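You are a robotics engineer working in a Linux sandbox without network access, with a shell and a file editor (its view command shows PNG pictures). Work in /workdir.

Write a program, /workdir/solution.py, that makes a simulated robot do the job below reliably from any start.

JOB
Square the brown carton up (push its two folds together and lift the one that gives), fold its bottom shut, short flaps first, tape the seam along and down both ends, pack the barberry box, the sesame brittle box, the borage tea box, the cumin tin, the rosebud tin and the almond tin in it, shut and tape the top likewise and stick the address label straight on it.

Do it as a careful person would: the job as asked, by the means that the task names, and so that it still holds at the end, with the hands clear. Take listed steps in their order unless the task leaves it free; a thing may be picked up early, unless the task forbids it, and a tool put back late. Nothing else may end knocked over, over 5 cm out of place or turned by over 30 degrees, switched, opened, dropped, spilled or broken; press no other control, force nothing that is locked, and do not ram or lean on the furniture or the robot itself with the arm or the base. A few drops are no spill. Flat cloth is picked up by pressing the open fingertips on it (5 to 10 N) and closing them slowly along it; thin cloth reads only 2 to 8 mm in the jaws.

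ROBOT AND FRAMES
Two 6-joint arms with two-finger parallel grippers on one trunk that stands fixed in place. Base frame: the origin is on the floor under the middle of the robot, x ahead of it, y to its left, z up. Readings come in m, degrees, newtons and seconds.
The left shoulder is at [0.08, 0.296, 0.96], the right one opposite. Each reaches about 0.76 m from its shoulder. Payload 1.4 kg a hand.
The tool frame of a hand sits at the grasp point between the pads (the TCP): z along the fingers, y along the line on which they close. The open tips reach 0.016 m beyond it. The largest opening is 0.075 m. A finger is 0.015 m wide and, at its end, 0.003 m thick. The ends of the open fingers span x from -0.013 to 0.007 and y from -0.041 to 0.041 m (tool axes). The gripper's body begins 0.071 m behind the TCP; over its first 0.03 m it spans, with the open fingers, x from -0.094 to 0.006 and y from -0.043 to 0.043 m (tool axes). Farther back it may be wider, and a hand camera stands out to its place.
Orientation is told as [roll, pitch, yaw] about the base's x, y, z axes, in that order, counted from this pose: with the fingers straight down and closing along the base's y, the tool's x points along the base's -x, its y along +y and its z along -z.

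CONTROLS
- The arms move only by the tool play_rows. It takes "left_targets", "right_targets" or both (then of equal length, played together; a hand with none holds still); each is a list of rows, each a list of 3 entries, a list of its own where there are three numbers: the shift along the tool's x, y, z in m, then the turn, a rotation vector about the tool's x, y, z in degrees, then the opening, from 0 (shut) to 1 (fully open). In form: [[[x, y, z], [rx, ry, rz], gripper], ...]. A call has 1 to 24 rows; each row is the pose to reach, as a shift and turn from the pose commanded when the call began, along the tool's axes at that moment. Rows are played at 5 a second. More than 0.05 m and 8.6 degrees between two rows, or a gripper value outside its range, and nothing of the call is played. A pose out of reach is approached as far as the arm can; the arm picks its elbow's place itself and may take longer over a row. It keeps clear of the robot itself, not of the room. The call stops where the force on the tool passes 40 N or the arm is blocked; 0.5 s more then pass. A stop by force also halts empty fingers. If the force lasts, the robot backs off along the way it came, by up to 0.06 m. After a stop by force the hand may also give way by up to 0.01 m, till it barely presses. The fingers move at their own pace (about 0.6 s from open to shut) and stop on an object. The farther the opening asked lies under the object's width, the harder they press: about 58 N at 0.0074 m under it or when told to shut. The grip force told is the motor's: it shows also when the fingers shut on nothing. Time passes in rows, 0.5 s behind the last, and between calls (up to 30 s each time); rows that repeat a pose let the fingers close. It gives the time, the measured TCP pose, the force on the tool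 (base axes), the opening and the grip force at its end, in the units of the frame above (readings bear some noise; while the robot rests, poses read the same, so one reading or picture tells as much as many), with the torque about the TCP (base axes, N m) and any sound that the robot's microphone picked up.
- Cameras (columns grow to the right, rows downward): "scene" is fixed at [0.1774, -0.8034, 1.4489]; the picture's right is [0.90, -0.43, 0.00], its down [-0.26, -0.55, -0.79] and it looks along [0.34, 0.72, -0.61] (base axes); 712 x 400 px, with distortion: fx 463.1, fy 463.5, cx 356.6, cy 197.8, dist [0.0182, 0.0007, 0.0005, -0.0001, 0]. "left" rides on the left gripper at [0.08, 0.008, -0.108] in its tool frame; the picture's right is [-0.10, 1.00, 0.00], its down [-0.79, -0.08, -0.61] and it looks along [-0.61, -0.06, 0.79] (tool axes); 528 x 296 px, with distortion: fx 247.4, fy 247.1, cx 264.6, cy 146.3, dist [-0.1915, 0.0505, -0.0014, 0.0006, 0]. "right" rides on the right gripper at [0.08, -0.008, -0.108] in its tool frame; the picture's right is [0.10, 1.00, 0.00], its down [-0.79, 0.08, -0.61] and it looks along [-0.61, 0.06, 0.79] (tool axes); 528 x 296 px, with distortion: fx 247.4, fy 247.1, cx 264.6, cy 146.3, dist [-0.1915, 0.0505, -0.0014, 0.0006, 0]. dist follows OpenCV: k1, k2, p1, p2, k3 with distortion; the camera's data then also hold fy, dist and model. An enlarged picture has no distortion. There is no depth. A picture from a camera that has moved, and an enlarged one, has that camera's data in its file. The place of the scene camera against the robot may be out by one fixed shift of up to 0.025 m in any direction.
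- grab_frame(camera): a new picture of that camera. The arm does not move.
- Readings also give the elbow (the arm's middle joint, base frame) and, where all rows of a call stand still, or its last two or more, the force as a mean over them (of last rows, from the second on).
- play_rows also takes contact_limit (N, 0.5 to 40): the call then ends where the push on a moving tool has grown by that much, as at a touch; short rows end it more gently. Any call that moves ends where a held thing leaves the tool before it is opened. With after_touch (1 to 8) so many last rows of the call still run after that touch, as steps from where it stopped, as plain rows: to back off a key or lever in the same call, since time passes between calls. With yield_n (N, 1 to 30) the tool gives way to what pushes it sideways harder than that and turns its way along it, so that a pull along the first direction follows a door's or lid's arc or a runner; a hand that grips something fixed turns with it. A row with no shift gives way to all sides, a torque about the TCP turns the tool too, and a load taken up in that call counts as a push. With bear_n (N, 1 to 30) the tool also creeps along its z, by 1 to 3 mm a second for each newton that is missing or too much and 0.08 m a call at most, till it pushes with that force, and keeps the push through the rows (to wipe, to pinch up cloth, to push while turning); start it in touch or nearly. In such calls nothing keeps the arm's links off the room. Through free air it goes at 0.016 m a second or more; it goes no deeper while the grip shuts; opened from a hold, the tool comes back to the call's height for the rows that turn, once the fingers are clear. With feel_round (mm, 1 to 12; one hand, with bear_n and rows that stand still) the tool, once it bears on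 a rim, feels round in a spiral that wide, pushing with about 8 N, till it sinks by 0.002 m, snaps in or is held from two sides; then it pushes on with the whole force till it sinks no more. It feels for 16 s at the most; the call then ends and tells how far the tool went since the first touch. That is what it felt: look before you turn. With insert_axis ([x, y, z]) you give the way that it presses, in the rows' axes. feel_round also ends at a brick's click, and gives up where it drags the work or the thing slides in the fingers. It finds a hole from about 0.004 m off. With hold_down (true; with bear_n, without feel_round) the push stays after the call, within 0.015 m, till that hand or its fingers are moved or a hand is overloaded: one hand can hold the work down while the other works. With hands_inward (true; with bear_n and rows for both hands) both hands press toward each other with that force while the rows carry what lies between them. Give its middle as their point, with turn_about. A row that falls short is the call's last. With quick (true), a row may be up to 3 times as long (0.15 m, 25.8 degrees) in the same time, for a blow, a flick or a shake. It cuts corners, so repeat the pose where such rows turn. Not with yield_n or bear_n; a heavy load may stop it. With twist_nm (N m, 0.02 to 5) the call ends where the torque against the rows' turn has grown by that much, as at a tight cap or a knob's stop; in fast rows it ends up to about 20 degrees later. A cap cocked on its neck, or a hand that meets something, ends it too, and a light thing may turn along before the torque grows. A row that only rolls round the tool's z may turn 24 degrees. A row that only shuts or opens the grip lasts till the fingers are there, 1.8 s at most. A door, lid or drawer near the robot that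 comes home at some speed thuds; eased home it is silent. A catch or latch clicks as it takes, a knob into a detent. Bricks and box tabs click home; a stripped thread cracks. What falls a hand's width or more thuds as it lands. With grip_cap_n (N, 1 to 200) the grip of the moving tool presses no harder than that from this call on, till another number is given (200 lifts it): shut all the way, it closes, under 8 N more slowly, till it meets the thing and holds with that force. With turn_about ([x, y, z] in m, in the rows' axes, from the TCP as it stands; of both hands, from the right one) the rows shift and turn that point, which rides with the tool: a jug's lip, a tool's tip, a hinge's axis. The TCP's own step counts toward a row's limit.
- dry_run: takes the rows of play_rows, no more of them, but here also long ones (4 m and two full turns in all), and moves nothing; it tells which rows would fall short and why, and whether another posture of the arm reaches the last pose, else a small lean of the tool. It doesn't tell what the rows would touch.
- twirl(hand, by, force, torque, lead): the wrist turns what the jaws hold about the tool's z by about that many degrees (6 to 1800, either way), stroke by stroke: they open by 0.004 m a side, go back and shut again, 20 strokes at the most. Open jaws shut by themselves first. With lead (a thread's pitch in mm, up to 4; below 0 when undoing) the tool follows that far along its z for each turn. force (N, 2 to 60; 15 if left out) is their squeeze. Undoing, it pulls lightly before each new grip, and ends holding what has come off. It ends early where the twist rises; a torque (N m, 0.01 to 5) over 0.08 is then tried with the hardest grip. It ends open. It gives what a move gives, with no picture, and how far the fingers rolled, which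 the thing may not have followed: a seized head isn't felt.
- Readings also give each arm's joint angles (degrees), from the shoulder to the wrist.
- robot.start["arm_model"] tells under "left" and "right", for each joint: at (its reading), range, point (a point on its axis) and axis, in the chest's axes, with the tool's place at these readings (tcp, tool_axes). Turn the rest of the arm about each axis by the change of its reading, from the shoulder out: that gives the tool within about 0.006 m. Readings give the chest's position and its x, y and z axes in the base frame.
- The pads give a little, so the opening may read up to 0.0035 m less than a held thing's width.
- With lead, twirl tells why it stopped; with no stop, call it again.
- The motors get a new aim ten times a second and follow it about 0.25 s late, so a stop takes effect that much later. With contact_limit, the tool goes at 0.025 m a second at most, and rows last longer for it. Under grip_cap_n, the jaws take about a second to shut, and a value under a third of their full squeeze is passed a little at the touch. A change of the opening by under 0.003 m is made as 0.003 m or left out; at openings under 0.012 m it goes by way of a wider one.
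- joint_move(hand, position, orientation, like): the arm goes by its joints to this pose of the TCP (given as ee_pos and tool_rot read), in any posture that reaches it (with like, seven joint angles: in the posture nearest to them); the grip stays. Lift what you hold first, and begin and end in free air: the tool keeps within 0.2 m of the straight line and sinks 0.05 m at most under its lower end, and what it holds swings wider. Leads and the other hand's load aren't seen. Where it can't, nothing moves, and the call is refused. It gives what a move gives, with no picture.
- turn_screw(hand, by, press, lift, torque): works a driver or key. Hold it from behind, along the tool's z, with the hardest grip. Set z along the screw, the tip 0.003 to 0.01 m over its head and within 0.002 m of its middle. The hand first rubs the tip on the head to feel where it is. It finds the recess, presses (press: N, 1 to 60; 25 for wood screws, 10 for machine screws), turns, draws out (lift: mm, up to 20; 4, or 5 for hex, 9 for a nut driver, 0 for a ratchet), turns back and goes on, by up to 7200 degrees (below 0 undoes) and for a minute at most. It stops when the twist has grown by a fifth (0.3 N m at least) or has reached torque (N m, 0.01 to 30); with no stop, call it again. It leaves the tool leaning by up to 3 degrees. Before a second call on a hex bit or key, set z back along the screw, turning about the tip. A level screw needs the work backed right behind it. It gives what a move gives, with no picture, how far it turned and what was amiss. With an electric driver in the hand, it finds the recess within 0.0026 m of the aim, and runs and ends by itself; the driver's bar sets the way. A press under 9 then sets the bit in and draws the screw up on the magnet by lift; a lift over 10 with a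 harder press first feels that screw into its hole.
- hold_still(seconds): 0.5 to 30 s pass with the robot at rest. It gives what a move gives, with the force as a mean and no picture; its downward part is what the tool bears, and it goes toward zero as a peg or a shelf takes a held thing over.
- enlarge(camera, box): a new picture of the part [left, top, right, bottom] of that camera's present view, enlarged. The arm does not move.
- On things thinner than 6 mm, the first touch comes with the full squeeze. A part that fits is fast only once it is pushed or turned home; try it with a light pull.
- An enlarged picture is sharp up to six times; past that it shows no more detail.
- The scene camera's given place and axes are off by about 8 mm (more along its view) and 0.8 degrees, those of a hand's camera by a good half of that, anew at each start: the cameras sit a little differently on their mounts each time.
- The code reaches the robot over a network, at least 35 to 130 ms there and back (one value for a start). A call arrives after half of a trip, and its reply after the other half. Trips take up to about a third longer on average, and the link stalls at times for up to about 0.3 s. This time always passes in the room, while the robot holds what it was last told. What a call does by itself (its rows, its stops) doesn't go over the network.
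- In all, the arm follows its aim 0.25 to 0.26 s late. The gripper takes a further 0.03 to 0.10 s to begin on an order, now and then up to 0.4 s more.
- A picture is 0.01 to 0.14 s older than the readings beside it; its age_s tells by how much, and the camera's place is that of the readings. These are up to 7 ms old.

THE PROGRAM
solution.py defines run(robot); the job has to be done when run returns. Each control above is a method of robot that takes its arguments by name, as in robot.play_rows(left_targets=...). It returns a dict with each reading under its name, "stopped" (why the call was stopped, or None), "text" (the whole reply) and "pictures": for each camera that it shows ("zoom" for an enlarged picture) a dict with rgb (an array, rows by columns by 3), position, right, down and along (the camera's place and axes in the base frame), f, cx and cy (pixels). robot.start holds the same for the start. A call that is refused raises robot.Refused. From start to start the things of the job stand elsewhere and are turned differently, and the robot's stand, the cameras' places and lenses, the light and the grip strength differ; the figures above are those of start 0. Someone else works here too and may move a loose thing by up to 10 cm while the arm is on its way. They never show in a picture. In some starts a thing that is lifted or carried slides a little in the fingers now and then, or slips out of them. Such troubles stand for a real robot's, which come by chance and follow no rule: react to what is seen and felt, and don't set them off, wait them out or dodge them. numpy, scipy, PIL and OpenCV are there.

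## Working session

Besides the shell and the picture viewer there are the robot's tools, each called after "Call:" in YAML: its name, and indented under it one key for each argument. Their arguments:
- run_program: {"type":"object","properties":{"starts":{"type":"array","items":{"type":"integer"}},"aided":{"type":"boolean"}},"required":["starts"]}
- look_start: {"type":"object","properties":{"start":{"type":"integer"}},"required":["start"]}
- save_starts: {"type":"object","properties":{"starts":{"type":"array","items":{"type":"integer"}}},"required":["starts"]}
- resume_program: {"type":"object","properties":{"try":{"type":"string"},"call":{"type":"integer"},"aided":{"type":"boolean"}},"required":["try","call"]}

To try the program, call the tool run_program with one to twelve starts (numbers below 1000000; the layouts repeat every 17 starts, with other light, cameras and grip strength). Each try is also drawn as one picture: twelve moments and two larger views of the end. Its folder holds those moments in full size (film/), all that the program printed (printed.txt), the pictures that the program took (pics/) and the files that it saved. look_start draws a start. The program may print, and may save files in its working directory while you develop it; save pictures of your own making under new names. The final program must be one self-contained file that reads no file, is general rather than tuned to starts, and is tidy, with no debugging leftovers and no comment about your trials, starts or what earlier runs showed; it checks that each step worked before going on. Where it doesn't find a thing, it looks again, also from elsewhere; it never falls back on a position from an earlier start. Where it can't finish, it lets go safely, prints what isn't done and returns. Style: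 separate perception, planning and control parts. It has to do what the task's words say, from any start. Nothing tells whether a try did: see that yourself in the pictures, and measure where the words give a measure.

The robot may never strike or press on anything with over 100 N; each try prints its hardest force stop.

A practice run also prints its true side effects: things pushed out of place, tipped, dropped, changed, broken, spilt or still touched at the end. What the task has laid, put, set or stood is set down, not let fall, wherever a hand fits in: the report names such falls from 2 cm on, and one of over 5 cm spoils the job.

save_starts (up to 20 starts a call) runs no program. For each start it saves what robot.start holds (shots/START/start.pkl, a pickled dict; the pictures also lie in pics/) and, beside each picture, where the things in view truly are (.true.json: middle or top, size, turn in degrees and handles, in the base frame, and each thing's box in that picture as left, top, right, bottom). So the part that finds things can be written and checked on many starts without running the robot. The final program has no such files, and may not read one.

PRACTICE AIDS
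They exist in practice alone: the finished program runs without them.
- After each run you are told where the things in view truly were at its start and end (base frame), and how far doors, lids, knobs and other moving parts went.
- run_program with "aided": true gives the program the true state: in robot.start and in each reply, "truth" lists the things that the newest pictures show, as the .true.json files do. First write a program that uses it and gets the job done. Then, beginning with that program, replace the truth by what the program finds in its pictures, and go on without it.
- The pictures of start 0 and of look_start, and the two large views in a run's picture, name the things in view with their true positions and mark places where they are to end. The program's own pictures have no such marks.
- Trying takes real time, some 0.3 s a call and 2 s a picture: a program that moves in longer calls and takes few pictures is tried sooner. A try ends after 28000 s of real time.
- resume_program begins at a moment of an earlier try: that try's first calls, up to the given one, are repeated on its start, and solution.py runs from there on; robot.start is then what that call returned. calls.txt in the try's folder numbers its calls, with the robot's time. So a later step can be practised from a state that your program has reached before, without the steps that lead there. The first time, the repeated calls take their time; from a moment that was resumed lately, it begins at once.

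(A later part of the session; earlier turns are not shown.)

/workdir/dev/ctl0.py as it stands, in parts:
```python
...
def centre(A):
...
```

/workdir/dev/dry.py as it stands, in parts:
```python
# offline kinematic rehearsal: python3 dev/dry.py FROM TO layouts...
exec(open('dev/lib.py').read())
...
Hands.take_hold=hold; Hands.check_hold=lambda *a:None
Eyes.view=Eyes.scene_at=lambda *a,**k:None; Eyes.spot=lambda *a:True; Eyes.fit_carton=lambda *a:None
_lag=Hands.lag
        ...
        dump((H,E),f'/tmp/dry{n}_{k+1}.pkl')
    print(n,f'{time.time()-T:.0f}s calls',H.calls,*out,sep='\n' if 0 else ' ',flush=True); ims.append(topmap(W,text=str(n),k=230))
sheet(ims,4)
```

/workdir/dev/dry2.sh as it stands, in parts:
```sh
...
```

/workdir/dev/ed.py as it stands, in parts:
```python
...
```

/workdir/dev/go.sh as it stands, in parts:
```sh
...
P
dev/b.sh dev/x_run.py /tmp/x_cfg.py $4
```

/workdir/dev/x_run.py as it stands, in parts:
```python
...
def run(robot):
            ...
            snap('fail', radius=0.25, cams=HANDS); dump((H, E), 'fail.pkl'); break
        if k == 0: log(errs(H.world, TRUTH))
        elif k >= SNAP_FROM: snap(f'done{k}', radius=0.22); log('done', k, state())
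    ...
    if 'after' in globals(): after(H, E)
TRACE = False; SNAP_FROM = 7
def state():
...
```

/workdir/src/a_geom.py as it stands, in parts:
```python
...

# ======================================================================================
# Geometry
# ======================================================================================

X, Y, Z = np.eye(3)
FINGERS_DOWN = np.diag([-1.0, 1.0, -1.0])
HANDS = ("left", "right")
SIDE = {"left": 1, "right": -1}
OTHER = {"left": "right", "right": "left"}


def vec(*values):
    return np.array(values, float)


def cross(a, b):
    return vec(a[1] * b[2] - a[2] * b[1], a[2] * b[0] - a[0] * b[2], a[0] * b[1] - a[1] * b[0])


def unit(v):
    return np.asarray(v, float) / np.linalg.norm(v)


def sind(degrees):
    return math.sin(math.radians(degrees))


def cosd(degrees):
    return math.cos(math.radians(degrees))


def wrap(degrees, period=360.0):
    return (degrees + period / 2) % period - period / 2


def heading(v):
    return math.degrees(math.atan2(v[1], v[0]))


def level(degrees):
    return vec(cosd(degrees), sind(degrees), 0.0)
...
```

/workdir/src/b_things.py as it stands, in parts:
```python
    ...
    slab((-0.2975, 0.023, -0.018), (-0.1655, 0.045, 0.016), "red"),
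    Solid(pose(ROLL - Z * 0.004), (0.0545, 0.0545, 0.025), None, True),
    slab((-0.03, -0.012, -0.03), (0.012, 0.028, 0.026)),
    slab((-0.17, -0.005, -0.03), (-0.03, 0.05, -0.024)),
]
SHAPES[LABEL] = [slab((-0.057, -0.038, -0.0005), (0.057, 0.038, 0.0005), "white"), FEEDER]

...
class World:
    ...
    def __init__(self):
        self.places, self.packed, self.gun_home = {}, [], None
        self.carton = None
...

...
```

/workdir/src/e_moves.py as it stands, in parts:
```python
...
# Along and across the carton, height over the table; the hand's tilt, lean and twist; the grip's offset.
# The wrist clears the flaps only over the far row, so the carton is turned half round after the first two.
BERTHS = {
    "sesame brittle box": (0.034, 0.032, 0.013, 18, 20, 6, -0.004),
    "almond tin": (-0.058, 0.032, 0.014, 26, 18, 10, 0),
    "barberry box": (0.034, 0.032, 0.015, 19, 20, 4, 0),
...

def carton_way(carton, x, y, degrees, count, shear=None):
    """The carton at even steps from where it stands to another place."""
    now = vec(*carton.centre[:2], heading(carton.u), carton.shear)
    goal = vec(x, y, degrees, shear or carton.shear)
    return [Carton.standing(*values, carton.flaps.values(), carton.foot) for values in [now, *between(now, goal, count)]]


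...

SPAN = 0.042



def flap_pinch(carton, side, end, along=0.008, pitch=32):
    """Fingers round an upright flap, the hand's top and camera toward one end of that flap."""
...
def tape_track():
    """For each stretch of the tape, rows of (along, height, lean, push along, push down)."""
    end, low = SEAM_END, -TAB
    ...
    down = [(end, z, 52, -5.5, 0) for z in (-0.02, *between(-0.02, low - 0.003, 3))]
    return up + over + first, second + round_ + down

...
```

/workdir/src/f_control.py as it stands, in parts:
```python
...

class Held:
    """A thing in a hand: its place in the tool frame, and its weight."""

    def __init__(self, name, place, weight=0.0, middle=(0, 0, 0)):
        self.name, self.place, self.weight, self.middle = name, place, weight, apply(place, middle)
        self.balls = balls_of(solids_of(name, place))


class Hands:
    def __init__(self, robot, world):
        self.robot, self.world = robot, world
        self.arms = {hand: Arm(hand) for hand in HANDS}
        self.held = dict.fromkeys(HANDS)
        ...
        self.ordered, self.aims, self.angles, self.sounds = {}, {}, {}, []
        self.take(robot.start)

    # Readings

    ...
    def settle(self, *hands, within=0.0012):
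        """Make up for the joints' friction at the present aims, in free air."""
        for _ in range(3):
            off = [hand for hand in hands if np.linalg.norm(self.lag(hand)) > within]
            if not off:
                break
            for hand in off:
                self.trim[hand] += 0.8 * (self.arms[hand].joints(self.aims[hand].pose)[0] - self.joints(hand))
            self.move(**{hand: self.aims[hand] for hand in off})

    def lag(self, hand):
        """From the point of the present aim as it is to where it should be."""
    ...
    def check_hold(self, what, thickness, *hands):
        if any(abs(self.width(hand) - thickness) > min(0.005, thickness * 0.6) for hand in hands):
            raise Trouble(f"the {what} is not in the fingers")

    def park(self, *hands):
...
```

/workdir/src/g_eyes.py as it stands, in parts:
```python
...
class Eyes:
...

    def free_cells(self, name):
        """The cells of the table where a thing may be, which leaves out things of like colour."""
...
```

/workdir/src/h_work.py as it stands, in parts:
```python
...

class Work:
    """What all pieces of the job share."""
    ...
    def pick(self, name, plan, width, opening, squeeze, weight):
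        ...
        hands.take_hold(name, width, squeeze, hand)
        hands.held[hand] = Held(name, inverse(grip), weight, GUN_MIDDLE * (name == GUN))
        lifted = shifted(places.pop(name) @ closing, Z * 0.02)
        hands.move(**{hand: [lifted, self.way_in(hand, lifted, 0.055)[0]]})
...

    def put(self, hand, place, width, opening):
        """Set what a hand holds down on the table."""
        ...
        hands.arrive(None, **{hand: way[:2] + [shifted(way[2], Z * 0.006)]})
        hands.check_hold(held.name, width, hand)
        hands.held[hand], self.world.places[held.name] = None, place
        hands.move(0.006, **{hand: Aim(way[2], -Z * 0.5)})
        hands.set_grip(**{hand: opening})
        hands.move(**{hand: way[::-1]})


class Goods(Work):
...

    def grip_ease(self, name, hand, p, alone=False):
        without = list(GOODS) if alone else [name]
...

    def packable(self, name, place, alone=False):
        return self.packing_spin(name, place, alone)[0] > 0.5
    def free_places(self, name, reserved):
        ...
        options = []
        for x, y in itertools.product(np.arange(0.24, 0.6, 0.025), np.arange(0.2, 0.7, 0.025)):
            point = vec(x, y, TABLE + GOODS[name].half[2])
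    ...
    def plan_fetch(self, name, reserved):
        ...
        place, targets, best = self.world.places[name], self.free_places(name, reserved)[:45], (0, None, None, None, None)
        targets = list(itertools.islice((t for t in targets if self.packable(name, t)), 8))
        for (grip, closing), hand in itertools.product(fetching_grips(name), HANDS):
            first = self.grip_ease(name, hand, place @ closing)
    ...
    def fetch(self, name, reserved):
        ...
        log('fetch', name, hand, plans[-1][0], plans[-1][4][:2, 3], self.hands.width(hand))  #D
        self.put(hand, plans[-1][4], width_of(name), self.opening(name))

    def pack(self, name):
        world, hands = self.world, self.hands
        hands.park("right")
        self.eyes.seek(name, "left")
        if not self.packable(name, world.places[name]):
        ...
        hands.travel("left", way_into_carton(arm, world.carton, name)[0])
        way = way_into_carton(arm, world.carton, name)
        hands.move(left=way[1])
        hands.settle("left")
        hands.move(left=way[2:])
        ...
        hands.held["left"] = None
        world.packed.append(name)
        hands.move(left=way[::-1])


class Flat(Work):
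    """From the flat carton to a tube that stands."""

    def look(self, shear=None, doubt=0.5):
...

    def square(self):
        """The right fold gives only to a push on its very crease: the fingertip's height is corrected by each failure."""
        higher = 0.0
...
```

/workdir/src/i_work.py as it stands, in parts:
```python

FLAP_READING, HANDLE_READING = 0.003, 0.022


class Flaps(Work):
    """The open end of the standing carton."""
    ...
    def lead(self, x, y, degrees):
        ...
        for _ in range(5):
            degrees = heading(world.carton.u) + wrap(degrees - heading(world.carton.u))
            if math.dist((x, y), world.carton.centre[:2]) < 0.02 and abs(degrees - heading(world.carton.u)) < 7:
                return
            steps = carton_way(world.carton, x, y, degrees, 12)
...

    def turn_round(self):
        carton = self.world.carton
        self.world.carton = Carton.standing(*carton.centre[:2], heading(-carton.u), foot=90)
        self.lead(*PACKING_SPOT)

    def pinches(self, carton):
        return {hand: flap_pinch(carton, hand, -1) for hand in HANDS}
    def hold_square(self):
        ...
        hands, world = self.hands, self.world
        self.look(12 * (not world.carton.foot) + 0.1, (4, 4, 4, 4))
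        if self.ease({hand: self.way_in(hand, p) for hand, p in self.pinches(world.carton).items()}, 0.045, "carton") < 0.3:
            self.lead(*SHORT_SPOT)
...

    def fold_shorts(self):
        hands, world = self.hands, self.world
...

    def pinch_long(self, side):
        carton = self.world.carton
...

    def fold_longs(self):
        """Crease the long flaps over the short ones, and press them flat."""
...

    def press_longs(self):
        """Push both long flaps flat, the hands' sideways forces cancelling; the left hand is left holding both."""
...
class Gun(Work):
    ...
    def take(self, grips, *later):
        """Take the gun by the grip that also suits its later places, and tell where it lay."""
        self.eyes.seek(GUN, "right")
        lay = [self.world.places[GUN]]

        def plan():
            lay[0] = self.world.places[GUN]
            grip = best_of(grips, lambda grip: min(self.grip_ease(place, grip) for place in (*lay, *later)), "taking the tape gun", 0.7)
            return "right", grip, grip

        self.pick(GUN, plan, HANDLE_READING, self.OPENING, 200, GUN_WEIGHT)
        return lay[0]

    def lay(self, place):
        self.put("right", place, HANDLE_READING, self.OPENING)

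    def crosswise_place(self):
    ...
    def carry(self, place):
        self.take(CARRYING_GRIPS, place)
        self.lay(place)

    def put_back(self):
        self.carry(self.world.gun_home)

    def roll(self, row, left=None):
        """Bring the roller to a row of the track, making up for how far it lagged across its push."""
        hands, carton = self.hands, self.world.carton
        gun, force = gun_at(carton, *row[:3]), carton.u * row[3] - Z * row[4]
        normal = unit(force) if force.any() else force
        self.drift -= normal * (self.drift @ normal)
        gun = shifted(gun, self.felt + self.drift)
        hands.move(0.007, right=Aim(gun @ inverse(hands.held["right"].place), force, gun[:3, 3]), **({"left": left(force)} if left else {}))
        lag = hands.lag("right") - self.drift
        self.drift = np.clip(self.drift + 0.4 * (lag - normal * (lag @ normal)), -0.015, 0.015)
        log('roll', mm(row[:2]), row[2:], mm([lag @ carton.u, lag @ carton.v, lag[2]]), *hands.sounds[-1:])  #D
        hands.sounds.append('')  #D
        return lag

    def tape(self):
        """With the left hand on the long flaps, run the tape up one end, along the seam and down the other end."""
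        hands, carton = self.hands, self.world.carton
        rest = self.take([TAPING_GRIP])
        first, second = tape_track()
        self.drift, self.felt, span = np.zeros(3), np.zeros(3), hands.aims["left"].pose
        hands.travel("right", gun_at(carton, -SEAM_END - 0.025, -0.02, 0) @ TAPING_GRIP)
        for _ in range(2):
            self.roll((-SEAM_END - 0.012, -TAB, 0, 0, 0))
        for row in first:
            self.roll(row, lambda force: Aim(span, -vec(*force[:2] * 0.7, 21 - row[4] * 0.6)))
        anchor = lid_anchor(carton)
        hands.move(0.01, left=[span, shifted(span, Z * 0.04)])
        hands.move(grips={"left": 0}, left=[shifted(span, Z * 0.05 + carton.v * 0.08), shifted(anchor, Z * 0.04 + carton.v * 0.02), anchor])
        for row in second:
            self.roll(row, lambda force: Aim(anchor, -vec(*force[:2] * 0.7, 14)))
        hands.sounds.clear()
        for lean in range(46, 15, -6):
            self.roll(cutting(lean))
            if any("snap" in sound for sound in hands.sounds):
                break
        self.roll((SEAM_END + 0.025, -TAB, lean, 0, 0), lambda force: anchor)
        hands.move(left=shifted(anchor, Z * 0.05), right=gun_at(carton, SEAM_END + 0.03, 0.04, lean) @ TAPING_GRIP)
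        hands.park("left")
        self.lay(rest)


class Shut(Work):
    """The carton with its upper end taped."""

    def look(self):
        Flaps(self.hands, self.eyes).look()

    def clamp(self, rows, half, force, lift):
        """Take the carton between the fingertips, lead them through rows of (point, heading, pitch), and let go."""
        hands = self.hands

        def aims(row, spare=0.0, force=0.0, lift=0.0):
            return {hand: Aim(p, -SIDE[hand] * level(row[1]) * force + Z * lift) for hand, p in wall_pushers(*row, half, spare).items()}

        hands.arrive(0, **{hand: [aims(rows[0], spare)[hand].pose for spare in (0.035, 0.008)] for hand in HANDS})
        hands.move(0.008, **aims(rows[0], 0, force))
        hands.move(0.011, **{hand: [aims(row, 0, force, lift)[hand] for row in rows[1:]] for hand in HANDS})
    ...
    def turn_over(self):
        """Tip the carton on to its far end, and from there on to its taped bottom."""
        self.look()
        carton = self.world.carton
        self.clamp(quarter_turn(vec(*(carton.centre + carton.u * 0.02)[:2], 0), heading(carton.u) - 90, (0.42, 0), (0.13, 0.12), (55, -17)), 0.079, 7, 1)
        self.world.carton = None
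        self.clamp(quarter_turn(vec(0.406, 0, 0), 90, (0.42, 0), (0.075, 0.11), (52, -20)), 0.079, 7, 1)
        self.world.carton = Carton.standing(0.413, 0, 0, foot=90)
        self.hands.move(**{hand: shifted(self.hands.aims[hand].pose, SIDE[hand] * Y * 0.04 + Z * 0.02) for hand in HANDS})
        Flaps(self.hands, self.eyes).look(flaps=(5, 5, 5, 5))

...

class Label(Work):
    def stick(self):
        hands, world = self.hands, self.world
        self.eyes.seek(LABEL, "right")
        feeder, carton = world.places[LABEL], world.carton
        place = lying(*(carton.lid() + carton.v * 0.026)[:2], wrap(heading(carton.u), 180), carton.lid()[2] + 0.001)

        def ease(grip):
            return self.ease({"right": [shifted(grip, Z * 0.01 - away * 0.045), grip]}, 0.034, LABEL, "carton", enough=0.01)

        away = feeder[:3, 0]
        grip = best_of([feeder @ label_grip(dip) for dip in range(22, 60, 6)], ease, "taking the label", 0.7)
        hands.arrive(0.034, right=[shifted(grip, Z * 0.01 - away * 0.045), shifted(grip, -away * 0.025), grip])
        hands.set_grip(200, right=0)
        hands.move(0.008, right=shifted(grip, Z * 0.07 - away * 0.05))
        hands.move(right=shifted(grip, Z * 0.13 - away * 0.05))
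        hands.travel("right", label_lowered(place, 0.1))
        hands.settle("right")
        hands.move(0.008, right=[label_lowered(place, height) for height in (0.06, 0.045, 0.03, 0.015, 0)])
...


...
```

View /workdir/view/a.png

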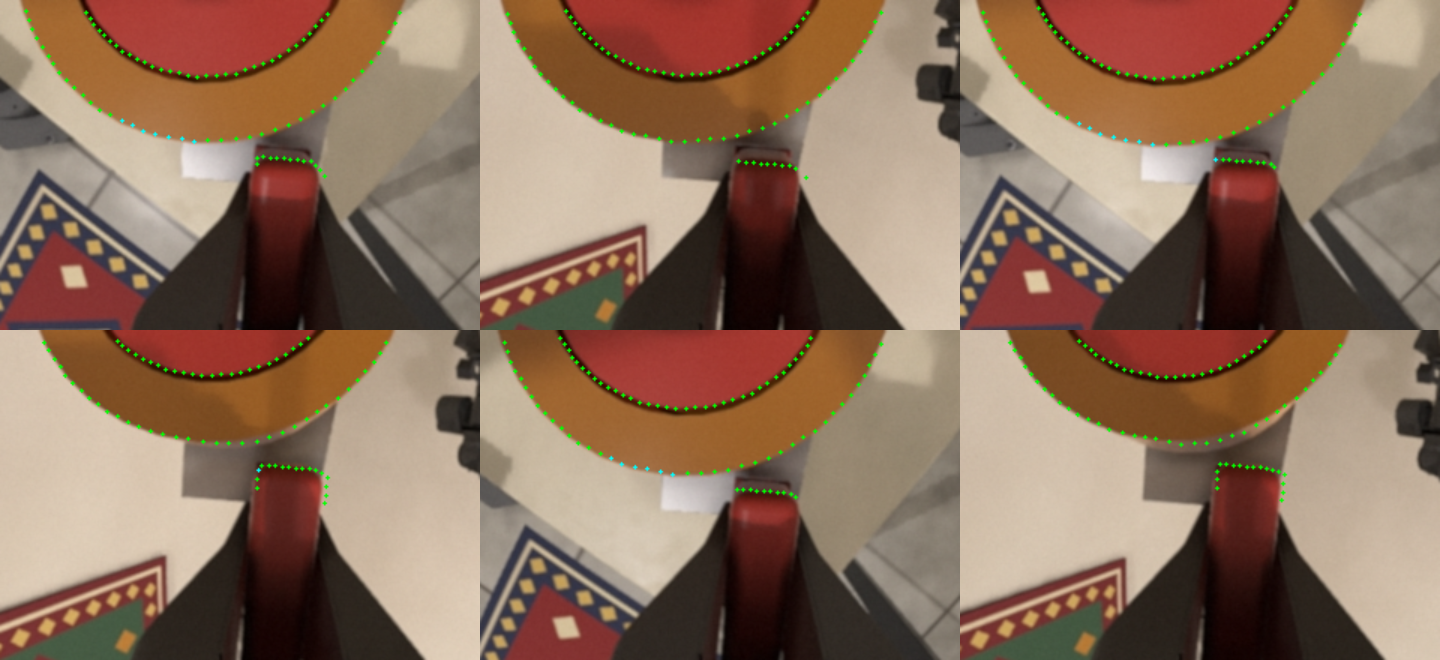

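```bash
cd /workdir; cp -r src dev/src_ctx11; cat > /tmp/e.py <<'E'
exec(open('dev/ed.py').read())
# ---- things
sub('b',('''    Solid(pose(ROLL - Z * 0.004), (0.0545, 0.0545, 0.025), None, True),
''','''    Solid(pose(ROLL - Z * 0.004), (0.0545, 0.0545, 0.025), None, True),
'''),('''SHAPES[LABEL] = ''','''GUN_IN_HAND = SHAPES[GUN][:2] + [Solid(SHAPES[GUN][2].place, SHAPES[GUN][2].half, "orange", True)]
SHAPES[LABEL] = '''))
# ---- moves
sub('e',('''# The wrist clears the flaps only over the far row, so the carton is turned half round after the first two.
''','''# The wrist clears the flaps only over the far row, so the carton is turned half round after the first two.
'''),('"sesame brittle box": (0.034, 0.032,','"sesame brittle box": (-0.034, -0.032,'),('"almond tin": (-0.058, 0.032,','"almond tin": (0.058, -0.032,'),
('''    now = vec(*carton.centre[:2], heading(carton.u), carton.shear)
    goal = vec(x, y, degrees, shear or carton.shear)
''','''    now = vec(*carton.centre[:2], heading(carton.u), carton.shear)
    goal = vec(x, y, now[2] + wrap(degrees - now[2]), shear or carton.shear)
'''),
('''def carton_way(''','''def packing_spot(name):
    return (*PACKING_SPOT[:2], PACKING_SPOT[2] + 180 * (list(BERTHS).index(name) < 2))


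def stands_at(carton, x, y, degrees, within=0.02):
    return math.dist((x, y), carton.centre[:2]) < within and abs(wrap(degrees - heading(carton.u))) < 7


def carton_way('''),('SPAN = 0.042\n\n\n\n','SPAN = 0.042\n\n\n'),
('''    """For each stretch of the tape, rows of (along, height, lean, push along, push down)."""''','''    """The stretches of the tape, each as rows of (along, height, lean, push along, push down)."""'''),
('''    return up + over + first, second + round_ + down''','''    return up, over, first, second, round_, down'''))
# ---- control
span('f','class Held:','class Hands:','''class Held:
    """A thing in a hand: its place in the tool frame, and where and how it was taken."""

    def __init__(self, name, place, origin, width, opening, weight):
        self.name, self.origin, self.width, self.opening, self.weight = name, origin, width, opening, weight
        self.shift_to(place)

    def shift_to(self, place):
        self.place, self.middle, self.balls = place, middle_of(self.name, place), balls_of(solids_of(self.name, place))


''')
sub('f',('''        if any(abs(self.width(hand) - thickness) > min(0.005, thickness * 0.6) for hand in hands):
            raise Trouble(f"the {what} is not in the fingers")
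''','''        if not all(self.holds(hand, thickness) for hand in hands):
            raise Trouble(f"the {what} is not in the fingers")

    def holds(self, hand, thickness):
        return abs(self.width(hand) - thickness) < min(0.005, thickness * 0.6)

    def heard(self, sound):
        """Whether a sound came since this was last asked."""
        sounds, self.sounds = self.sounds, []
        return any(sound in line for line in sounds)
'''))
# ---- eyes
sub('g',('''    def free_cells(self''','''    def follow_gun(self):
        """Fit the gun anew in the right hand, where it may have slid."""
        held, tool = self.hands.held["right"], self.hands.pose("right")

        def slid(values):
            return shifted(turned_about(held.place, Z * 0.008, Y, values[3]), values[:3])

        fit = Fit(lambda values: [solid.moved(tool @ slid(values)) for solid in GUN_IN_HAND], np.zeros(4), (0.008, 0.001, 0.008, 3),
                  [self.view("right")], (0.016, 0.008, 0.004, 0.003))
        if fit.good(0.6, 40):
            held.shift_to(slid(fit.values))
        log('gun in hand', mm((TAPING_GRIP @ held.place)[:3, 3]), turn_vector(TAPING_GRIP @ held.place)[1], fit.count, fit.share)  #D

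    def sees_inside(self, name):
        """Whether the left hand's camera shows a good in the carton."""
        carton = self.hands.world.carton
        floor = [carton.centre + carton.u * a + carton.v * b for a in np.linspace(-0.1, 0.1, 21) for b in np.linspace(-0.065, 0.065, 14)]
        count = self.view("left").shows(np.array(floor) - Z * 0.01, GOODS[name].colour)[1].sum()
        log('inside', name, count)  #D
        return count >= 3

    def seam_taped(self, views):
        """Whether the whole seam shows the tape's deeper colour."""
        carton = self.hands.world.carton
        points = np.array([[carton.lid() + carton.u * a + carton.v * b for b in (-0.011, 0.011, -0.05, 0.05)] for a in np.linspace(-0.1, 0.1, 11)])
        deeper = []
        for view in views:
            colours = np.log(sample(cv2.blur(view.rgb, (3, 3)), view.project(points.reshape(-1, 3)).reshape(-1, 4, 2)) + 4.0)
            depth, seen = colours[..., 0] - colours[..., 2], view.shows(points.reshape(-1, 3))[0].reshape(-1, 4)
            deeper.append(np.where(seen.all(1), depth[:, :2].max(1) - depth[:, 2:].min(1), -1))
        log('seam', np.round(deeper, 1).tolist())  #D
        return np.max(deeper, axis=0).min() > 0.25

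    def free_cells(self'''))
# ---- work
sub('h',('''        hands.held[hand] = Held(name, inverse(grip), weight, GUN_MIDDLE * (name == GUN))
''','''        hands.held[hand] = Held(name, inverse(grip), places[name] @ closing @ inverse(grip), width, opening, weight)
'''),('def put(self, hand, place, width, opening):','def put(self, hand, place):'),
('hands.check_hold(held.name, width, hand)','hands.check_hold(held.name, held.width, hand)'),
('''        hands.set_grip(**{hand: opening})
        hands.move(**{hand: way[::-1]})
''','''        hands.set_grip(**{hand: held.opening})
        hands.move(**{hand: way[::-1]})

    def let_go(self):
        """After a trouble: free the fingers, set back what is still held, and take the hands clear."""
        hands = self.hands
        for hand, held in hands.held.items():
            if held and not hands.holds(hand, held.width):
                below = (hands.pose(hand) @ held.place)[:2, 3]
                hands.held[hand], self.world.places[held.name] = None, pose((*below, held.origin[2, 3]), held.origin[:3, :3])
        with contextlib.suppress(Trouble):
            hands.move(0.01, **{hand: hands.pose(hand) for hand in HANDS})
        for action, hand in itertools.product((self.withdraw, self.set_back, hands.park), HANDS[::-1]):
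            with contextlib.suppress(Trouble):
                action(hand)

    def withdraw(self, hand):
        hands = self.hands
        if hands.holds(hand, FLAP_READING):
            hands.set_grip(**{hand: 0.026})
        if hands.space(hand).clearance(hands.joints(hand)) < 0.025:
            hands.move(0.012, **{hand: self.way_in(hand, hands.pose(hand))[1::-1]})

    def set_back(self, hand):
        if self.hands.held[hand]:
            self.put(hand, self.hands.held[hand].origin)
'''),('self.put(hand, plans[-1][4], width_of(name), self.opening(name))','self.put(hand, plans[-1][4])'),
('''class Work:''','''FLAP_READING, HANDLE_READING = 0.003, 0.022


class Work:'''),
('''        world, hands = self.world, self.hands
        hands.park("right")
''','''        world, hands, flaps = self.world, self.hands, Flaps(self.hands, self.eyes)
        flaps.lead(*packing_spot(name))
        hands.park("right")
'''),
('''        way = way_into_carton(arm, world.carton, name)
        hands.move(left=way[1])
''','''        flaps.glance()
        if not stands_at(world.carton, *packing_spot(name), 0.035):
            raise Trouble("the carton has moved")
        way = way_into_carton(arm, world.carton, name)
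        hands.move(left=way[:2])
'''),
('''        world.packed.append(name)
        hands.move(left=way[::-1])
''','''        hands.move(left=way[::-1])
        if not self.eyes.sees_inside(name):
            self.eyes.view_from("left", world.carton.centre, 0.3, 80)
            if not self.eyes.sees_inside(name):
                raise Trouble(f"the {name} is not to be seen in the carton")
'''),
('''    def square(self):
''','''    def raise_tube(self):
        carton = self.world.carton
        if carton.up[2] < 0.5:
            if carton.shear < 35:
                self.square()
            else:
                self.look(doubt=15)
            self.stand_up()
        Flaps(self.hands, self.eyes).look(12, (4, 4, 4, 4))

    def square(self):
'''))
sub('i',('''FLAP_READING, HANDLE_READING = 0.003, 0.022


''',''),
('''            degrees = heading(world.carton.u) + wrap(degrees - heading(world.carton.u))
            if math.dist((x, y), world.carton.centre[:2]) < 0.02 and abs(degrees - heading(world.carton.u)) < 7:
''','''            if stands_at(world.carton, x, y, degrees):
'''),
('''    def turn_round(self):
        carton = self.world.carton
        self.world.carton = Carton.standing(*carton.centre[:2], heading(-carton.u), foot=90)
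        self.lead(*PACKING_SPOT)

''',''),
('''        self.look(12 * (not world.carton.foot) + 0.1, (4, 4, 4, 4))
        if self.ease''','''        if self.ease'''))
span('i','    def fold_shorts(self):','    def pinch_long(self','''    def shut(self):
        """Fold the flaps that are still to be folded, short ones first; the left hand is left holding them down."""
        hands, world = self.hands, self.world
        self.look_at_flaps()
        upright = {side for side, angle in world.carton.flaps.items() if angle < 22}
        if "left" in upright:
            self.hold_square()
            self.fold_short("left")
        elif "right" in upright:
            hands.arrive(0.045, right=self.way_in("right", self.pinches(world.carton)["right"]))
            hands.take_hold("flap", FLAP_READING, 25, "right")
        if "back" in upright:
            self.pinch_long("back")
            if "right" in upright:
                self.fold_short("right")
            self.lead_by_long("back")
            self.start_long("back")
            self.crease_long("back")
        if "front" in upright:
            self.eyes.view_from("right", world.carton.centre, 0.36)
            self.pinch_long("front")
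            self.crease_long("front")
        if world.carton.flaps["front"] < 80:
            self.press_longs()
        else:
            self.span_longs()

    def look_at_flaps(self):
        """Flaps that were let go have sprung back, unless tape holds them."""
        eyes, world, fits = self.eyes, self.world, []
        views, known = eyes.views_of_carton(), world.carton
        sprung = known.but(**{side: min(angle, 80 if side in HANDS else 42) for side, angle in known.flaps.items()})
        for guess in [sprung] + [known] * (known.flaps["front"] > 80):
            world.carton = guess
            with contextlib.suppress(Trouble):
                fits.append((eyes.carton_standing(views, 3 if guess.foot else 12, (8, 8, 8, 8)).count, world.carton))
        if not fits:
            world.carton = known
            raise Trouble("the carton is not as it should be")
        world.carton = max(fits, key=lambda fit: fit[0])[1]

    def lead_by_long(self, side):
        hands, world = self.hands, self.world
        hands.park("right")
        steps = carton_way(world.carton, *LONG_SPOT, 10)
        hands.move(0.012, left=[Aim(long_pinch(c, side), Z * 0.8) for c in steps] + [long_pinch(steps[-1], side)])
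        hands.settle("left", within=0.003)
        world.carton = steps[-1]
        self.eyes.view_from("right", world.carton.centre, 0.36)
        self.glance(3 * (not world.carton.foot) + 0.1)

''')
span('i','    def fold_longs(self):','    def press_longs(self','''    def start_long(self, side):
        """Twist the pinched long flap over the short ones, while the right hand keeps these down."""
        hands, span = self.hands, short_span(self.world.carton)
        hands.travel("right", backed(span, 0.1), FULL_OPENING)
        hands.move(right=backed(span, 0.04))
        hands.settle("right")
        hands.move(0.008, right=Aim(span, -Z * 2))
        self.twist_long(side, 41)
        hands.move(right=backed(span, 0.1))

    def span_longs(self):
        span = long_span(self.world.carton)
        self.hands.arrive(SPAN, left=[shifted(span, Z * 0.05), shifted(span, Z * 0.008)])
        self.hands.move(0.008, left=Aim(span, -Z * 20))
        self.world.carton = self.world.carton.but(left=90, right=90, front=90, back=90)

''')
sub('i',('''        """Take the gun by the grip that also suits its later places, and tell where it lay."""
        self.eyes.seek(GUN, "right")
        lay = [self.world.places[GUN]]

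        def plan():
            lay[0] = self.world.places[GUN]
            grip = best_of(grips, lambda grip: min(self.grip_ease(place, grip) for place in (*lay, *later)), "taking the tape gun", 0.7)
            return "right", grip, grip

        self.pick(GUN, plan, HANDLE_READING, self.OPENING, 200, GUN_WEIGHT)
        return lay[0]

    def lay(self, place):
        self.put("right", place, HANDLE_READING, self.OPENING)
''','''        """Take the gun by the grip that also suits its later places."""
        def plan():
            places = (self.world.places[GUN], *later)
            grip = best_of(grips, lambda grip: min(self.grip_ease(place, grip) for place in places), "taking the tape gun", 0.7)
            return "right", grip, grip

        self.eyes.seek(GUN, "right")
        self.pick(GUN, plan, HANDLE_READING, self.OPENING, 200, GUN_WEIGHT)
'''),('''        self.lay(place)

    def put_back(self):
        self.carry(self.world.gun_home)
''','''        self.put("right", place)

    def put_back(self):
        for _ in range(3):
            self.eyes.seek(GUN, "right")
            place, home = self.world.places[GUN], self.world.gun_home
            if math.dist(middle_of(GUN, place), middle_of(GUN, home)) < 0.02 and gap(place, home)[1] < 12:
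                return
            self.carry(home)
        raise Trouble("the tape gun does not lie where it lay")
'''))
span('i','    def roll(self, row','class Shut(Work)','''    def roll(self, row, left=None):
        """Bring the roller to a row of the track, making up for how far it lagged across its push."""
        hands, carton = self.hands, self.world.carton
        gun, force = gun_at(carton, *row[:3]), carton.u * row[3] - Z * row[4]
        normal = unit(force) if force.any() else force
        self.drift -= normal * (self.drift @ normal)
        gun = shifted(gun, self.drift)
        aims = {"right": Aim(gun @ inverse(hands.held["right"].place), force, gun[:3, 3]), **({"left": left(force)} if left else {})}
        try:
            hands.move(0.007, **aims)
        except Trouble:
            hands.check_hold(GUN, HANDLE_READING, "right")
            hands.move(0.007, **aims)
        lag = hands.lag("right") - self.drift
        self.drift = np.clip(self.drift + 0.4 * (lag - normal * (lag @ normal)), -0.015, 0.015)
        log('roll', mm(row[:2]), np.round(row[2:]), mm([lag @ carton.u, lag @ carton.v, lag[2]]), *hands.sounds[-1:])  #D
        hands.sounds.append('')  #D

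    def run_along(self, rows, left=None):
        """Roll through a stretch of the track; whether tape came off the roll."""
        self.eyes.follow_gun()
        for row in rows:
            self.roll(row, left)
        return self.hands.heard("rip")

    def cut(self):
        """Tip the gun back until its blade parts the tape; gives the lean that this took."""
        for lean in range(46, 15, -6):
            self.roll(cutting(lean))
            if self.hands.heard("snap"):
                break
        return lean

    def tape(self):
        """With the left hand on the long flaps, run the tape up one end, along the seam and down the other end."""
        hands, carton = self.hands, self.world.carton
        up, over, first, second, round_, down = tape_track()
        span, anchor, self.drift = hands.aims["left"].pose, lid_anchor(carton), np.zeros(3)

        def spanning(force):
            return Aim(span, -vec(*force[:2] * 0.7, 21 + force[2] * 0.6))

        def anchoring(force):
            return Aim(anchor, -vec(*force[:2] * 0.7, 14))

        self.take([TAPING_GRIP])
        hands.travel("right", gun_at(carton, -SEAM_END - 0.025, -0.02, 0) @ TAPING_GRIP)
        self.run_along([(-SEAM_END - 0.012, -TAB, 0, 0, 0)] * 2)
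        stuck = self.run_along(up, spanning)
        self.run_along(over, spanning)
        if not self.run_along(first, spanning):
            raise Trouble("the tape does not stick")
        hands.move(0.01, left=[span, shifted(span, Z * 0.04)])
        hands.move(grips={"left": 0}, left=[shifted(span, Z * 0.05 + carton.v * 0.08), shifted(anchor, Z * 0.04 + carton.v * 0.02), anchor])
        self.run_along(second, anchoring)
        self.run_along(round_, anchoring)
        stuck &= self.run_along(down, anchoring)
        lean = self.cut()
        self.roll((SEAM_END + 0.025, -TAB, lean, 0, 0), lambda force: anchor)
        hands.move(left=shifted(anchor, Z * 0.05), right=gun_at(carton, SEAM_END + 0.03, 0.04, lean) @ TAPING_GRIP)
        hands.park("left")
        self.eyes.follow_gun()
        self.set_back("right")
        if not stuck:
            raise Trouble("the tape does not stick on an end wall")


''')
sub('i',('''    def look(self):
        Flaps(self.hands, self.eyes).look()

''','''    def look(self):
        Flaps(self.hands, self.eyes).look()

    def close(self):
        Flaps(self.hands, self.eyes).shut()
        Gun(self.hands, self.eyes).tape()
        views = self.eyes.views_of_carton()
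        self.eyes.carton_standing(views)
        if not self.eyes.seam_taped(views):
            raise Trouble("the tape does not cover the seam")

'''),('''        self.look()
        carton = self.world.carton
        self.clamp(quarter''','''        carton = self.world.carton
        self.clamp(quarter'''),
('Carton.standing(0.413, 0, 0, foot=90)','Carton.standing(0.413, 0, 180, foot=90)'),
('.look(flaps=(5, 5, 5, 5))','.look(3, (5, 5, 5, 5))'),
('''        self.look()
        steps = carton_way(self.world.carton, *LABEL_SPOT, 6)
        self.clamp([(c.centre + Z * 0.01, heading(c.u) - 90, 20) for c in steps], 0.079, 9, 1.5)
        self.world.carton = steps[-1]
        self.look()
''','''        for _ in range(3):
            steps = carton_way(self.world.carton, *LABEL_SPOT, 6)
            self.clamp([(c.centre + Z * 0.01, heading(c.u) - 90, 20) for c in steps], 0.079, 9, 1.5)
            self.world.carton = steps[-1]
            self.look()
            if stands_at(self.world.carton, *LABEL_SPOT):
                return
        raise Trouble("the carton does not come into place")
'''))
s=open('src/i_work.py').read()
s=s[:s.index('def survey(')].rstrip()+'\n'
open('src/i_work.py','w').write(s)
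open('src/j_job.py','w').write('''

# ======================================================================================
# The job as a whole
# ======================================================================================

ATTEMPTS = 4


def survey(hands, eyes):
    world = hands.world
    hands.park(*HANDS)
    eyes.survey(eyes.tour())
    if world.carton is None:
        raise Trouble("the carton is not to be seen")
    if GUN not in world.places:
        eyes.seek(GUN, "right")
    world.gun_home = world.places[GUN]


def steps_of(hands, eyes):
    goods, flat, gun, shut, label = (kind(hands, eyes) for kind in (Goods, Flat, Gun, Shut, Label))
    return [("look over the table", functools.partial(survey, hands, eyes)),
            ("lay the tape gun ready", gun.lay_crosswise),
            ("make room", goods.clear),
            ("square the carton up", flat.raise_tube),
            ("shut and tape the bottom", shut.close),
            ("turn the carton over", shut.turn_over),
            *[(f"pack the {name}", functools.partial(goods.pack, name)) for name in BERTHS],
            ("shut and tape the top", shut.close),
            ("set the carton for the label", shut.push_aside),
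            ("put the tape gun back", gun.put_back),
            ("stick the label on", label.stick),
            ("take the hands clear", lambda: hands.park(*HANDS))]


def carried_out(name, step, work):
    """Try a step, beginning anew with free hands after each trouble."""
    for _ in range(ATTEMPTS):
        try:
            step()
            return True
        except Trouble as trouble:
            print(f"Trying to {name}: {trouble}.")
            report(trouble)  #D
            work.let_go()
    return False


def run(robot):
    hands = Hands(robot, World())
    eyes = Eyes(hands)
    steps = steps_of(hands, eyes)
    for number, (name, step) in enumerate(steps):
        if not carried_out(name, step, Work(hands, eyes)):
            print("Not done: " + "; ".join(name for name, _ in steps[number:-1]) + ".")
            return
    print("The carton is packed, taped and labelled.")
''')
sub('f',('''        self.take(robot.start)
''','''        self.take(robot.start)
        self.start_anew([])
'''))
sub('b',('self.places, self.packed, self.gun_home = {}, [], None','self.places, self.gun_home = {}, None'))
E
python3 /tmp/e.py; sed -n 1,22p src/a_geom.py; grep -n "packed" src/*.py; cat dev/lib.py | head -20
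```

```text
import functools
import itertools
import math

import cv2
import numpy as np
from scipy import ndimage
from scipy.spatial import distance
from scipy.spatial.transform import Rotation

# ======================================================================================
# Geometry
# ======================================================================================

X, Y, Z = np.eye(3)
FINGERS_DOWN = np.diag([-1.0, 1.0, -1.0])
HANDS = ("left", "right")
SIDE = {"left": 1, "right": -1}
OTHER = {"left": "right", "right": "left"}


def vec(*values):
src/h_work.py:88:        """Set the goods that are in the way, or hard to get at, where they can be packed from."""
src/h_work.py:197:        log('packed', name, mm(hands.lag('left')), hands.width('left'))  #D
src/j_job.py:58:    print("The carton is packed, taped and labelled.")
import glob,pickle,sys,os,time
for _f in sorted(glob.glob('/workdir/src/*.py')): exec(compile(open(_f).read(),_f,'exec'))
np.set_printoptions(precision=4,suppress=True,linewidth=170)
exec(open('/workdir/dev/harness.py').read().replace("open('log.txt', 'w')","sys.stdout"))
def log(*a): print(*a)
def load(p): return undump(open(glob.glob(p)[0],'rb').read())
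def true_gun(T):
    g=T['red tape gun']; return lying(*g['centre'][:2],g['yaw']+180*(abs(wrap(g['yaw']))>90),.77)@pose((.1425,-.0515,0))
import json
def truth_of(n):
    T={}
    for f in sorted(glob.glob(f'/workdir/shots/{n}/pics/*.true.json')):
        d=json.load(open(f)); d=d if isinstance(d,list) else next(v for v in d.values() if isinstance(v,list))
        for t in d: T[t['name']]=t
    return T
PAL=dict(red=(220,30,30),pink=(255,140,200),purple=(150,0,200),blue=(0,80,255),green=(0,160,0),yellow=(230,200,0),orange=(255,130,0),brown=(170,120,60),white=(255,255,255))
def topmap(W,extra=(),balls=(),text='',k=330):
    im=np.full((int(.75*k),int(1.5*k),3),60,np.uint8); f=lambda p:np.column_stack([(.75-p[:,1])*k,(.85-p[:,0])*k]).astype(np.int32)
    cv2.fillConvexPoly(im,f(W.outline),(200,200,180))
    for s in W.solids()[1:]:
```

```bash
cd /workdir; sed -i '1i import contextlib' src/a_geom.py; cat > /tmp/e.py <<'E'
exec(open('dev/ed.py').read())
s=open('src/i_work.py').read()
s=s[:s.index('class Label(Work)')]+'''class Label(Work):
    """The address label."""

    OPENING, taken = 0.034, False

    def stick(self):
        carton = self.world.carton
        place = lying(*(carton.lid() + carton.v * 0.026)[:2], wrap(heading(carton.u), 180), carton.lid()[2] + 0.001)
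        if not self.taken:
            self.peel()
            self.lay_on(place)
        self.rub_down(self.seen_at(place))
        self.hands.park(*HANDS)
        place = self.seen_at(place)
        if abs(wrap(heading(place[:3, 0]) - heading(carton.u), 180)) > 8:
            print("The label is not straight.")

    def peel(self):
        hands = self.hands

        def way(dip):
            grip, away = self.world.places[LABEL] @ label_grip(dip), self.world.places[LABEL][:3, 0]
            return [shifted(grip, Z * 0.01 - away * 0.045), shifted(grip, -away * 0.025), grip]

        self.eyes.seek(LABEL, "right")
        dip = best_of(range(22, 60, 6), lambda dip: self.ease({"right": way(dip)}, self.OPENING, LABEL, "carton", enough=0.01), "the label", 0.7)
        hands.arrive(self.OPENING, right=way(dip))
        snap('label', self.world.places[LABEL][:3, 3], 0.09, ['right'])  #D
        hands.set_grip(200, right=0)
        lifted = shifted(way(dip)[-1], Z * 0.07 - self.world.places[LABEL][:3, 0] * 0.05)
        hands.move(0.008, right=lifted)
        hands.move(right=shifted(lifted, Z * 0.06))
        snap('peeled', self.world.places[LABEL][:3, 3] + Z * 0.05, 0.13, ['right'])  #D
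        self.taken = True

    def lay_on(self, place):
        """Lower the label far end first. It sticks to the lower finger too, so the left hand holds it as the right one leaves."""
        hands, press, leave = self.hands, label_press(place, 0.03), label_lowered(place, 0.003, 30)
        hands.travel("right", label_lowered(place, 0.1))
        hands.settle("right")
        snap('hangs', place[:3, 3] + Z * 0.05, 0.13, HANDS)  #D
        hands.move(0.008, right=[label_lowered(place, height) for height in (0.06, 0.045, 0.03, 0.015, 0)])
        hands.arrive(0.03, left=[shifted(press, Z * 0.05), shifted(press, Z * 0.008)])
        hands.move(0.008, left=Aim(press, -Z * 12))
        snap('laid', place[:3, 3], 0.1, HANDS)  #D
        hands.move(right=leave)
        hands.set_grip(right=0.009)
        hands.move(0.005, right=shifted(leave, -place[:3, 0] * 0.07))
        hands.move(right=shifted(leave, Z * 0.04 - place[:3, 0] * 0.09))
        hands.move(left=[press, shifted(press, Z * 0.05)])

    def seen_at(self, place):
        views = [self.eyes.view_from("right", place[:3, 3], 0.3, 70), self.eyes.scene_at(place[:3, 3], 0.1)]
        fit = Fit(lambda values: [SHAPES[LABEL][0].moved(shift_and_turn(place, values))], np.zeros(3), (0.02, 0.02, 10), views)
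        log('label', mm(fit.values[:2]), fit.values[2], fit.count, fit.share)  #D
        keep('label', views, [SHAPES[LABEL][0].moved(shift_and_turn(place, fit.values))], place)  #D
        if not fit.good(0.4):
            raise Trouble("the label is not on the carton")
        return shift_and_turn(place, fit.values)

    def rub_down(self, place):
        hands = self.hands
        hands.travel("left", shifted(label_press(place, 0.03), Z * 0.05), 0.03)
        for along, across in ((0.033, 0.018), (0.033, -0.018), (0, 0), (-0.033, -0.018), (-0.033, 0.018)):
            press = label_press(place, along, across)
            hands.move(left=[shifted(press, Z * 0.025), press])
            hands.move(0.008, left=Aim(press, -Z * 10))
            hands.move(left=[press, shifted(press, Z * 0.025)])
'''
open('src/i_work.py','w').write(s)
s=open('dev/x_run.py').read()
a=s.index('        try: step()'); b=s.index('        if k == 0:')
s=s[:a]+'''        try: ok = carried_out(name, step, Work(H, E))
        except Exception as e: report(e); ok = False
        if not ok: log('GAVE UP', k, name); dump((H, E), 'fail.pkl'); break
'''+s[b:]
s=s.replace("def run(robot):","""def report(e):
    log('FAIL', repr(e), '>'.join(f'{x.name}:{x.lineno}' for x in traceback.extract_tb(e.__traceback__)[1:]))
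    snap('fail', radius=0.25, cams=HANDS); log('state', state()); dump((EYES.hands, None), f'trouble{ROBOT.calls}.pkl')
def run(robot):""").replace("SNAP_FROM = 7","SNAP_FROM = 3")
open('dev/x_run.py','w').write(s)
s=open('dev/dry.py').read()
s=s.replace("Eyes.fit_carton=lambda *a:None","Eyes.fit_carton=lambda *a:type('F',(),{'count':1})\nEyes.follow_gun=lambda s:None; Eyes.sees_inside=Eyes.seam_taped=Hands.heard=lambda *a:True; Label.seen_at=lambda s,p:(s.eyes.view_from('right',p[:3,3],.3,70),p)[1]")
open('dev/dry.py','w').write(s)
E
python3 /tmp/e.py; rm -f /tmp/dry*.pkl; time python3 dev/dry.py 1 17 13; python3 dev/dry.py 1 3 16;  cat > /tmp/a.py <<'E'
exec(open('dev/lib.py').read())
ims=[]
for n in (16,5):
    H,E=load(f'dev/w{n}.pkl')[:2]; ims.append(topmap(H.world,text=str(n),k=500))
sheet(ims,2)
E
python3 /tmp/a.py
```

```text
13 36s calls 474   4: close:333>tape:311 arms 9   5: turn_over:360 rreach 1   12: close:333>tape:311 arms 9   15: stick:385>rub_down:439 arms 1; stick:385>rub_down:441 arms 1
16 5s calls 41   FAIL 2 make room: there is no room for the goods @clear:100>best_of:133
real	0m36.462s
user	0m35.201s
sys	0m1.409s
```

View /workdir/view/a.png

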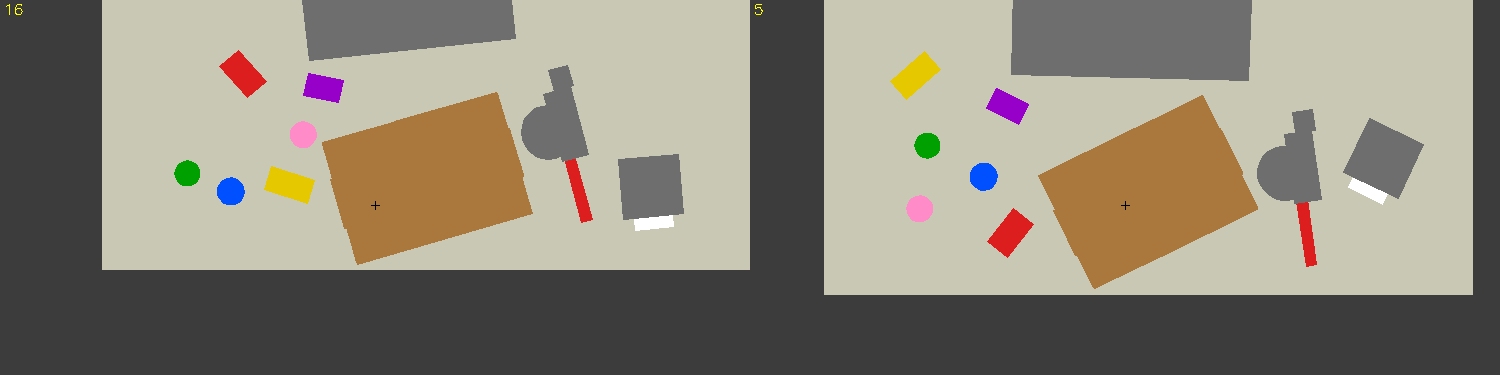

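```bash
cd /workdir; cat > /tmp/a.py <<'E'
import sys; sys.argv=['x','1','3','16']
src=open('dev/dry.py').read().replace("a,b=int","""
_pf=Goods.plan_fetch
def pf(s,name,res):
    r=_pf(s,name,res); fp=s.free_places(name,res); print(name,np.round(s.world.places[name][:2,3],2),round(r[0],2),len(fp),sum(s.packable(name,t) for t in fp[:45]),r[4] is not None and np.round(r[4][:2,3],2)); G['res']=res; return r
Goods.plan_fetch=pf; G={}
a,b=int""").replace("topmap(W,text=str(n),k=230)","topmap(W,balls=G['res'],k=600)").replace('sheet(ims,4)','sheet(ims,1)')
exec(src)
E
python3 /tmp/a.py; sed -i 's/        hands.travel("left", shifted(label_press(place, 0.03), Z \* 0.05), 0.03)/        hands.park("right")\n&/' src/i_work.py; python3 dev/dry.py 1 8 5 | cut -c1-300; python3 /tmp/a.py >/dev/null
```

```text
borage tea box [0.67 0.1 ] 0.26 105 44 [0.39 0.47]
barberry box [0.7  0.26] 0.76 93 45 [0.39 0.47]
barberry box [0.7  0.26] 0.76 93 45 [0.39 0.47]
borage tea box [0.67 0.1 ] 0.26 57 30 [0.37 0.35]
rosebud tin [0.58 0.14] 1.0 78 36 [0.39 0.35]
rosebud tin [0.58 0.14] 1.0 78 36 [0.39 0.35]
borage tea box [0.67 0.1 ] 0.81 42 23 [0.52 0.47]
borage tea box [0.67 0.1 ] 0.81 42 23 [0.52 0.47]
sesame brittle box [0.48 0.17] 1.0 6 2 [0.59 0.32]
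sesame brittle box [0.48 0.17] 1.0 6 2 [0.59 0.32]
almond tin [0.47 0.29] 0 6 0 False
16 9s calls 41   FAIL 2 make room: there is no room for the goods @clear:100>best_of:133
5 41s calls 253   3 took 15   4: close:333>tape:311 arms 9   FAIL 7 pack the almond tin: the left arm finds no way @pack:186>pick:29>travel:171   7 took 16Traceback (most recent call last):
  File "/tmp/a.py", line 8, in <module>
    exec(src)
    ~~~~^^^^^
  File "<string>", line 72, in <module>
  File "<string>", line 26, in topmap
  File "<string>", line 18, in <lambda>
IndexError: too many indices for array: array is 1-dimensional, but 2 were indexed
Traceback (most recent call last):
  File "/tmp/a.py", line 8, in <module>
    exec(src)
    ~~~~^^^^^
  File "<string>", line 72, in <module>
  File "<string>", line 26, in topmap
  File "<string>", line 18, in <lambda>
IndexError: too many indices for array: array is 1-dimensional, but 2 were indexed
```

View /workdir/view/a.png

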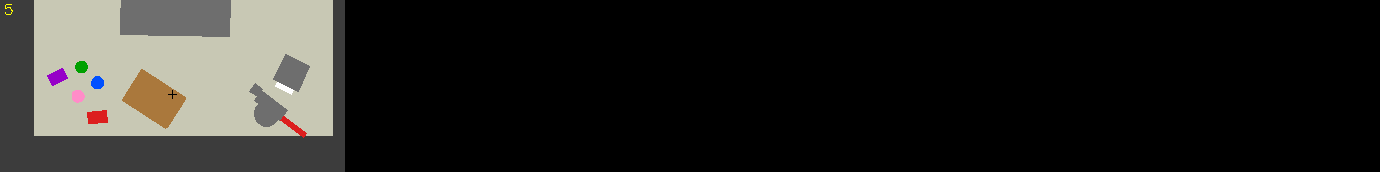

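```bash
cd /workdir; cat > /tmp/e.py <<'E'
exec(open('dev/ed.py').read())
span('h','    def grip_ease(self, name, hand, p','    def packable(','''    def grip_ease(self, name, hand, p, alone=False, carton=None):
        carton = carton or self.world.carton
        solids = self.world.solids(*(GOODS if alone else [name]), "carton")[1:] + (carton.solids() if carton.up[2] > 0.5 else [])
        return ease_of(self.hands.arms, {hand: self.way_in(hand, p)}, solids, self.opening(name), 0.012)

    def packing_spin(self, name, place, alone=False):
        """The ease of the best packing grip on a good at a place, and that grip's spin."""
        carton = self.world.carton if self.world.carton.foot else Carton.standing(*PACKING_SPOT, foot=90)
        return max((self.grip_ease(name, "left", place @ packing_grip(name, spin), alone, carton), spin) for spin in spins_of(name))

''')
sub('h',('np.arange(0.24, 0.6, 0.025), np.arange(0.2, 0.7, 0.025)','np.arange(0.24, 0.68, 0.025), np.arange(0.2, 0.7, 0.025)'),
('''        targets = list(itertools.islice((t for t in targets if self.packable(name, t)), 8))
''','''        targets = list(itertools.islice((t for t in targets if self.packable(name, t)), 8)) or targets[:18:3]
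'''))
E
python3 /tmp/e.py; time dev/dry2.sh 1 17 | sed 's/[0-9]*: close:[0-9]*>tape:[0-9]* arms 9//g' | cut -c1-260
```

```text
0 7s calls 41   FAIL 2 make room: there is no room for the goods @clear:100>best_of:133
1 7s calls 41   FAIL 2 make room: there is no room for the goods @clear:100>best_of:133
2 25s calls 466      
3 37s calls 481      
4 35s calls 483      5: turn_over:360 rreach 1   
5 37s calls 489      
6 37s calls 498      
7 34s calls 482      
8 5s calls 33   FAIL 2 make room: there is no room for the goods @clear:100>best_of:133
9 37s calls 489      5: turn_over:360 rreach 2   
10 34s calls 466      5: turn_over:356>clamp:348 rreach 2; turn_over:356>clamp:350 rreach 2; turn_over:356>clamp:351 rreach 1; turn_over:360 rreach -2   
11 29s calls 458      5: turn_over:360 lreach 0   
12 35s calls 507      
13 37s calls 474      5: turn_over:360 rreach 1   
14 42s calls 481      5: turn_over:360 lreach 1   
15 30s calls 466      
16 36s calls 497      
real	4m39.394s
user	8m6.980s
sys	0m14.449s
```

```bash
cd /workdir; sed -i 's/balls=G\[.res.\]/balls=[G["res"]]/; s/\[.x.,.1.,.3.,.16.\]/["x","1","3","0","1","8"]/; s/ims,1/ims,3/; s/k=600/k=350/' /tmp/a.py; python3 /tmp/a.py 2>&1 | uniq | cut -c1-100
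```

```text
  File "/tmp/a.py", line 7
    a,b=int""").replace("topmap(W,text=str(n),k=230)","topmap(W,balls=[G["res"]],k=350)").replace('s
                                                      ^^^^^^^^^^^^^^^^^^^^^^^
SyntaxError: invalid syntax. Perhaps you forgot a comma?
```

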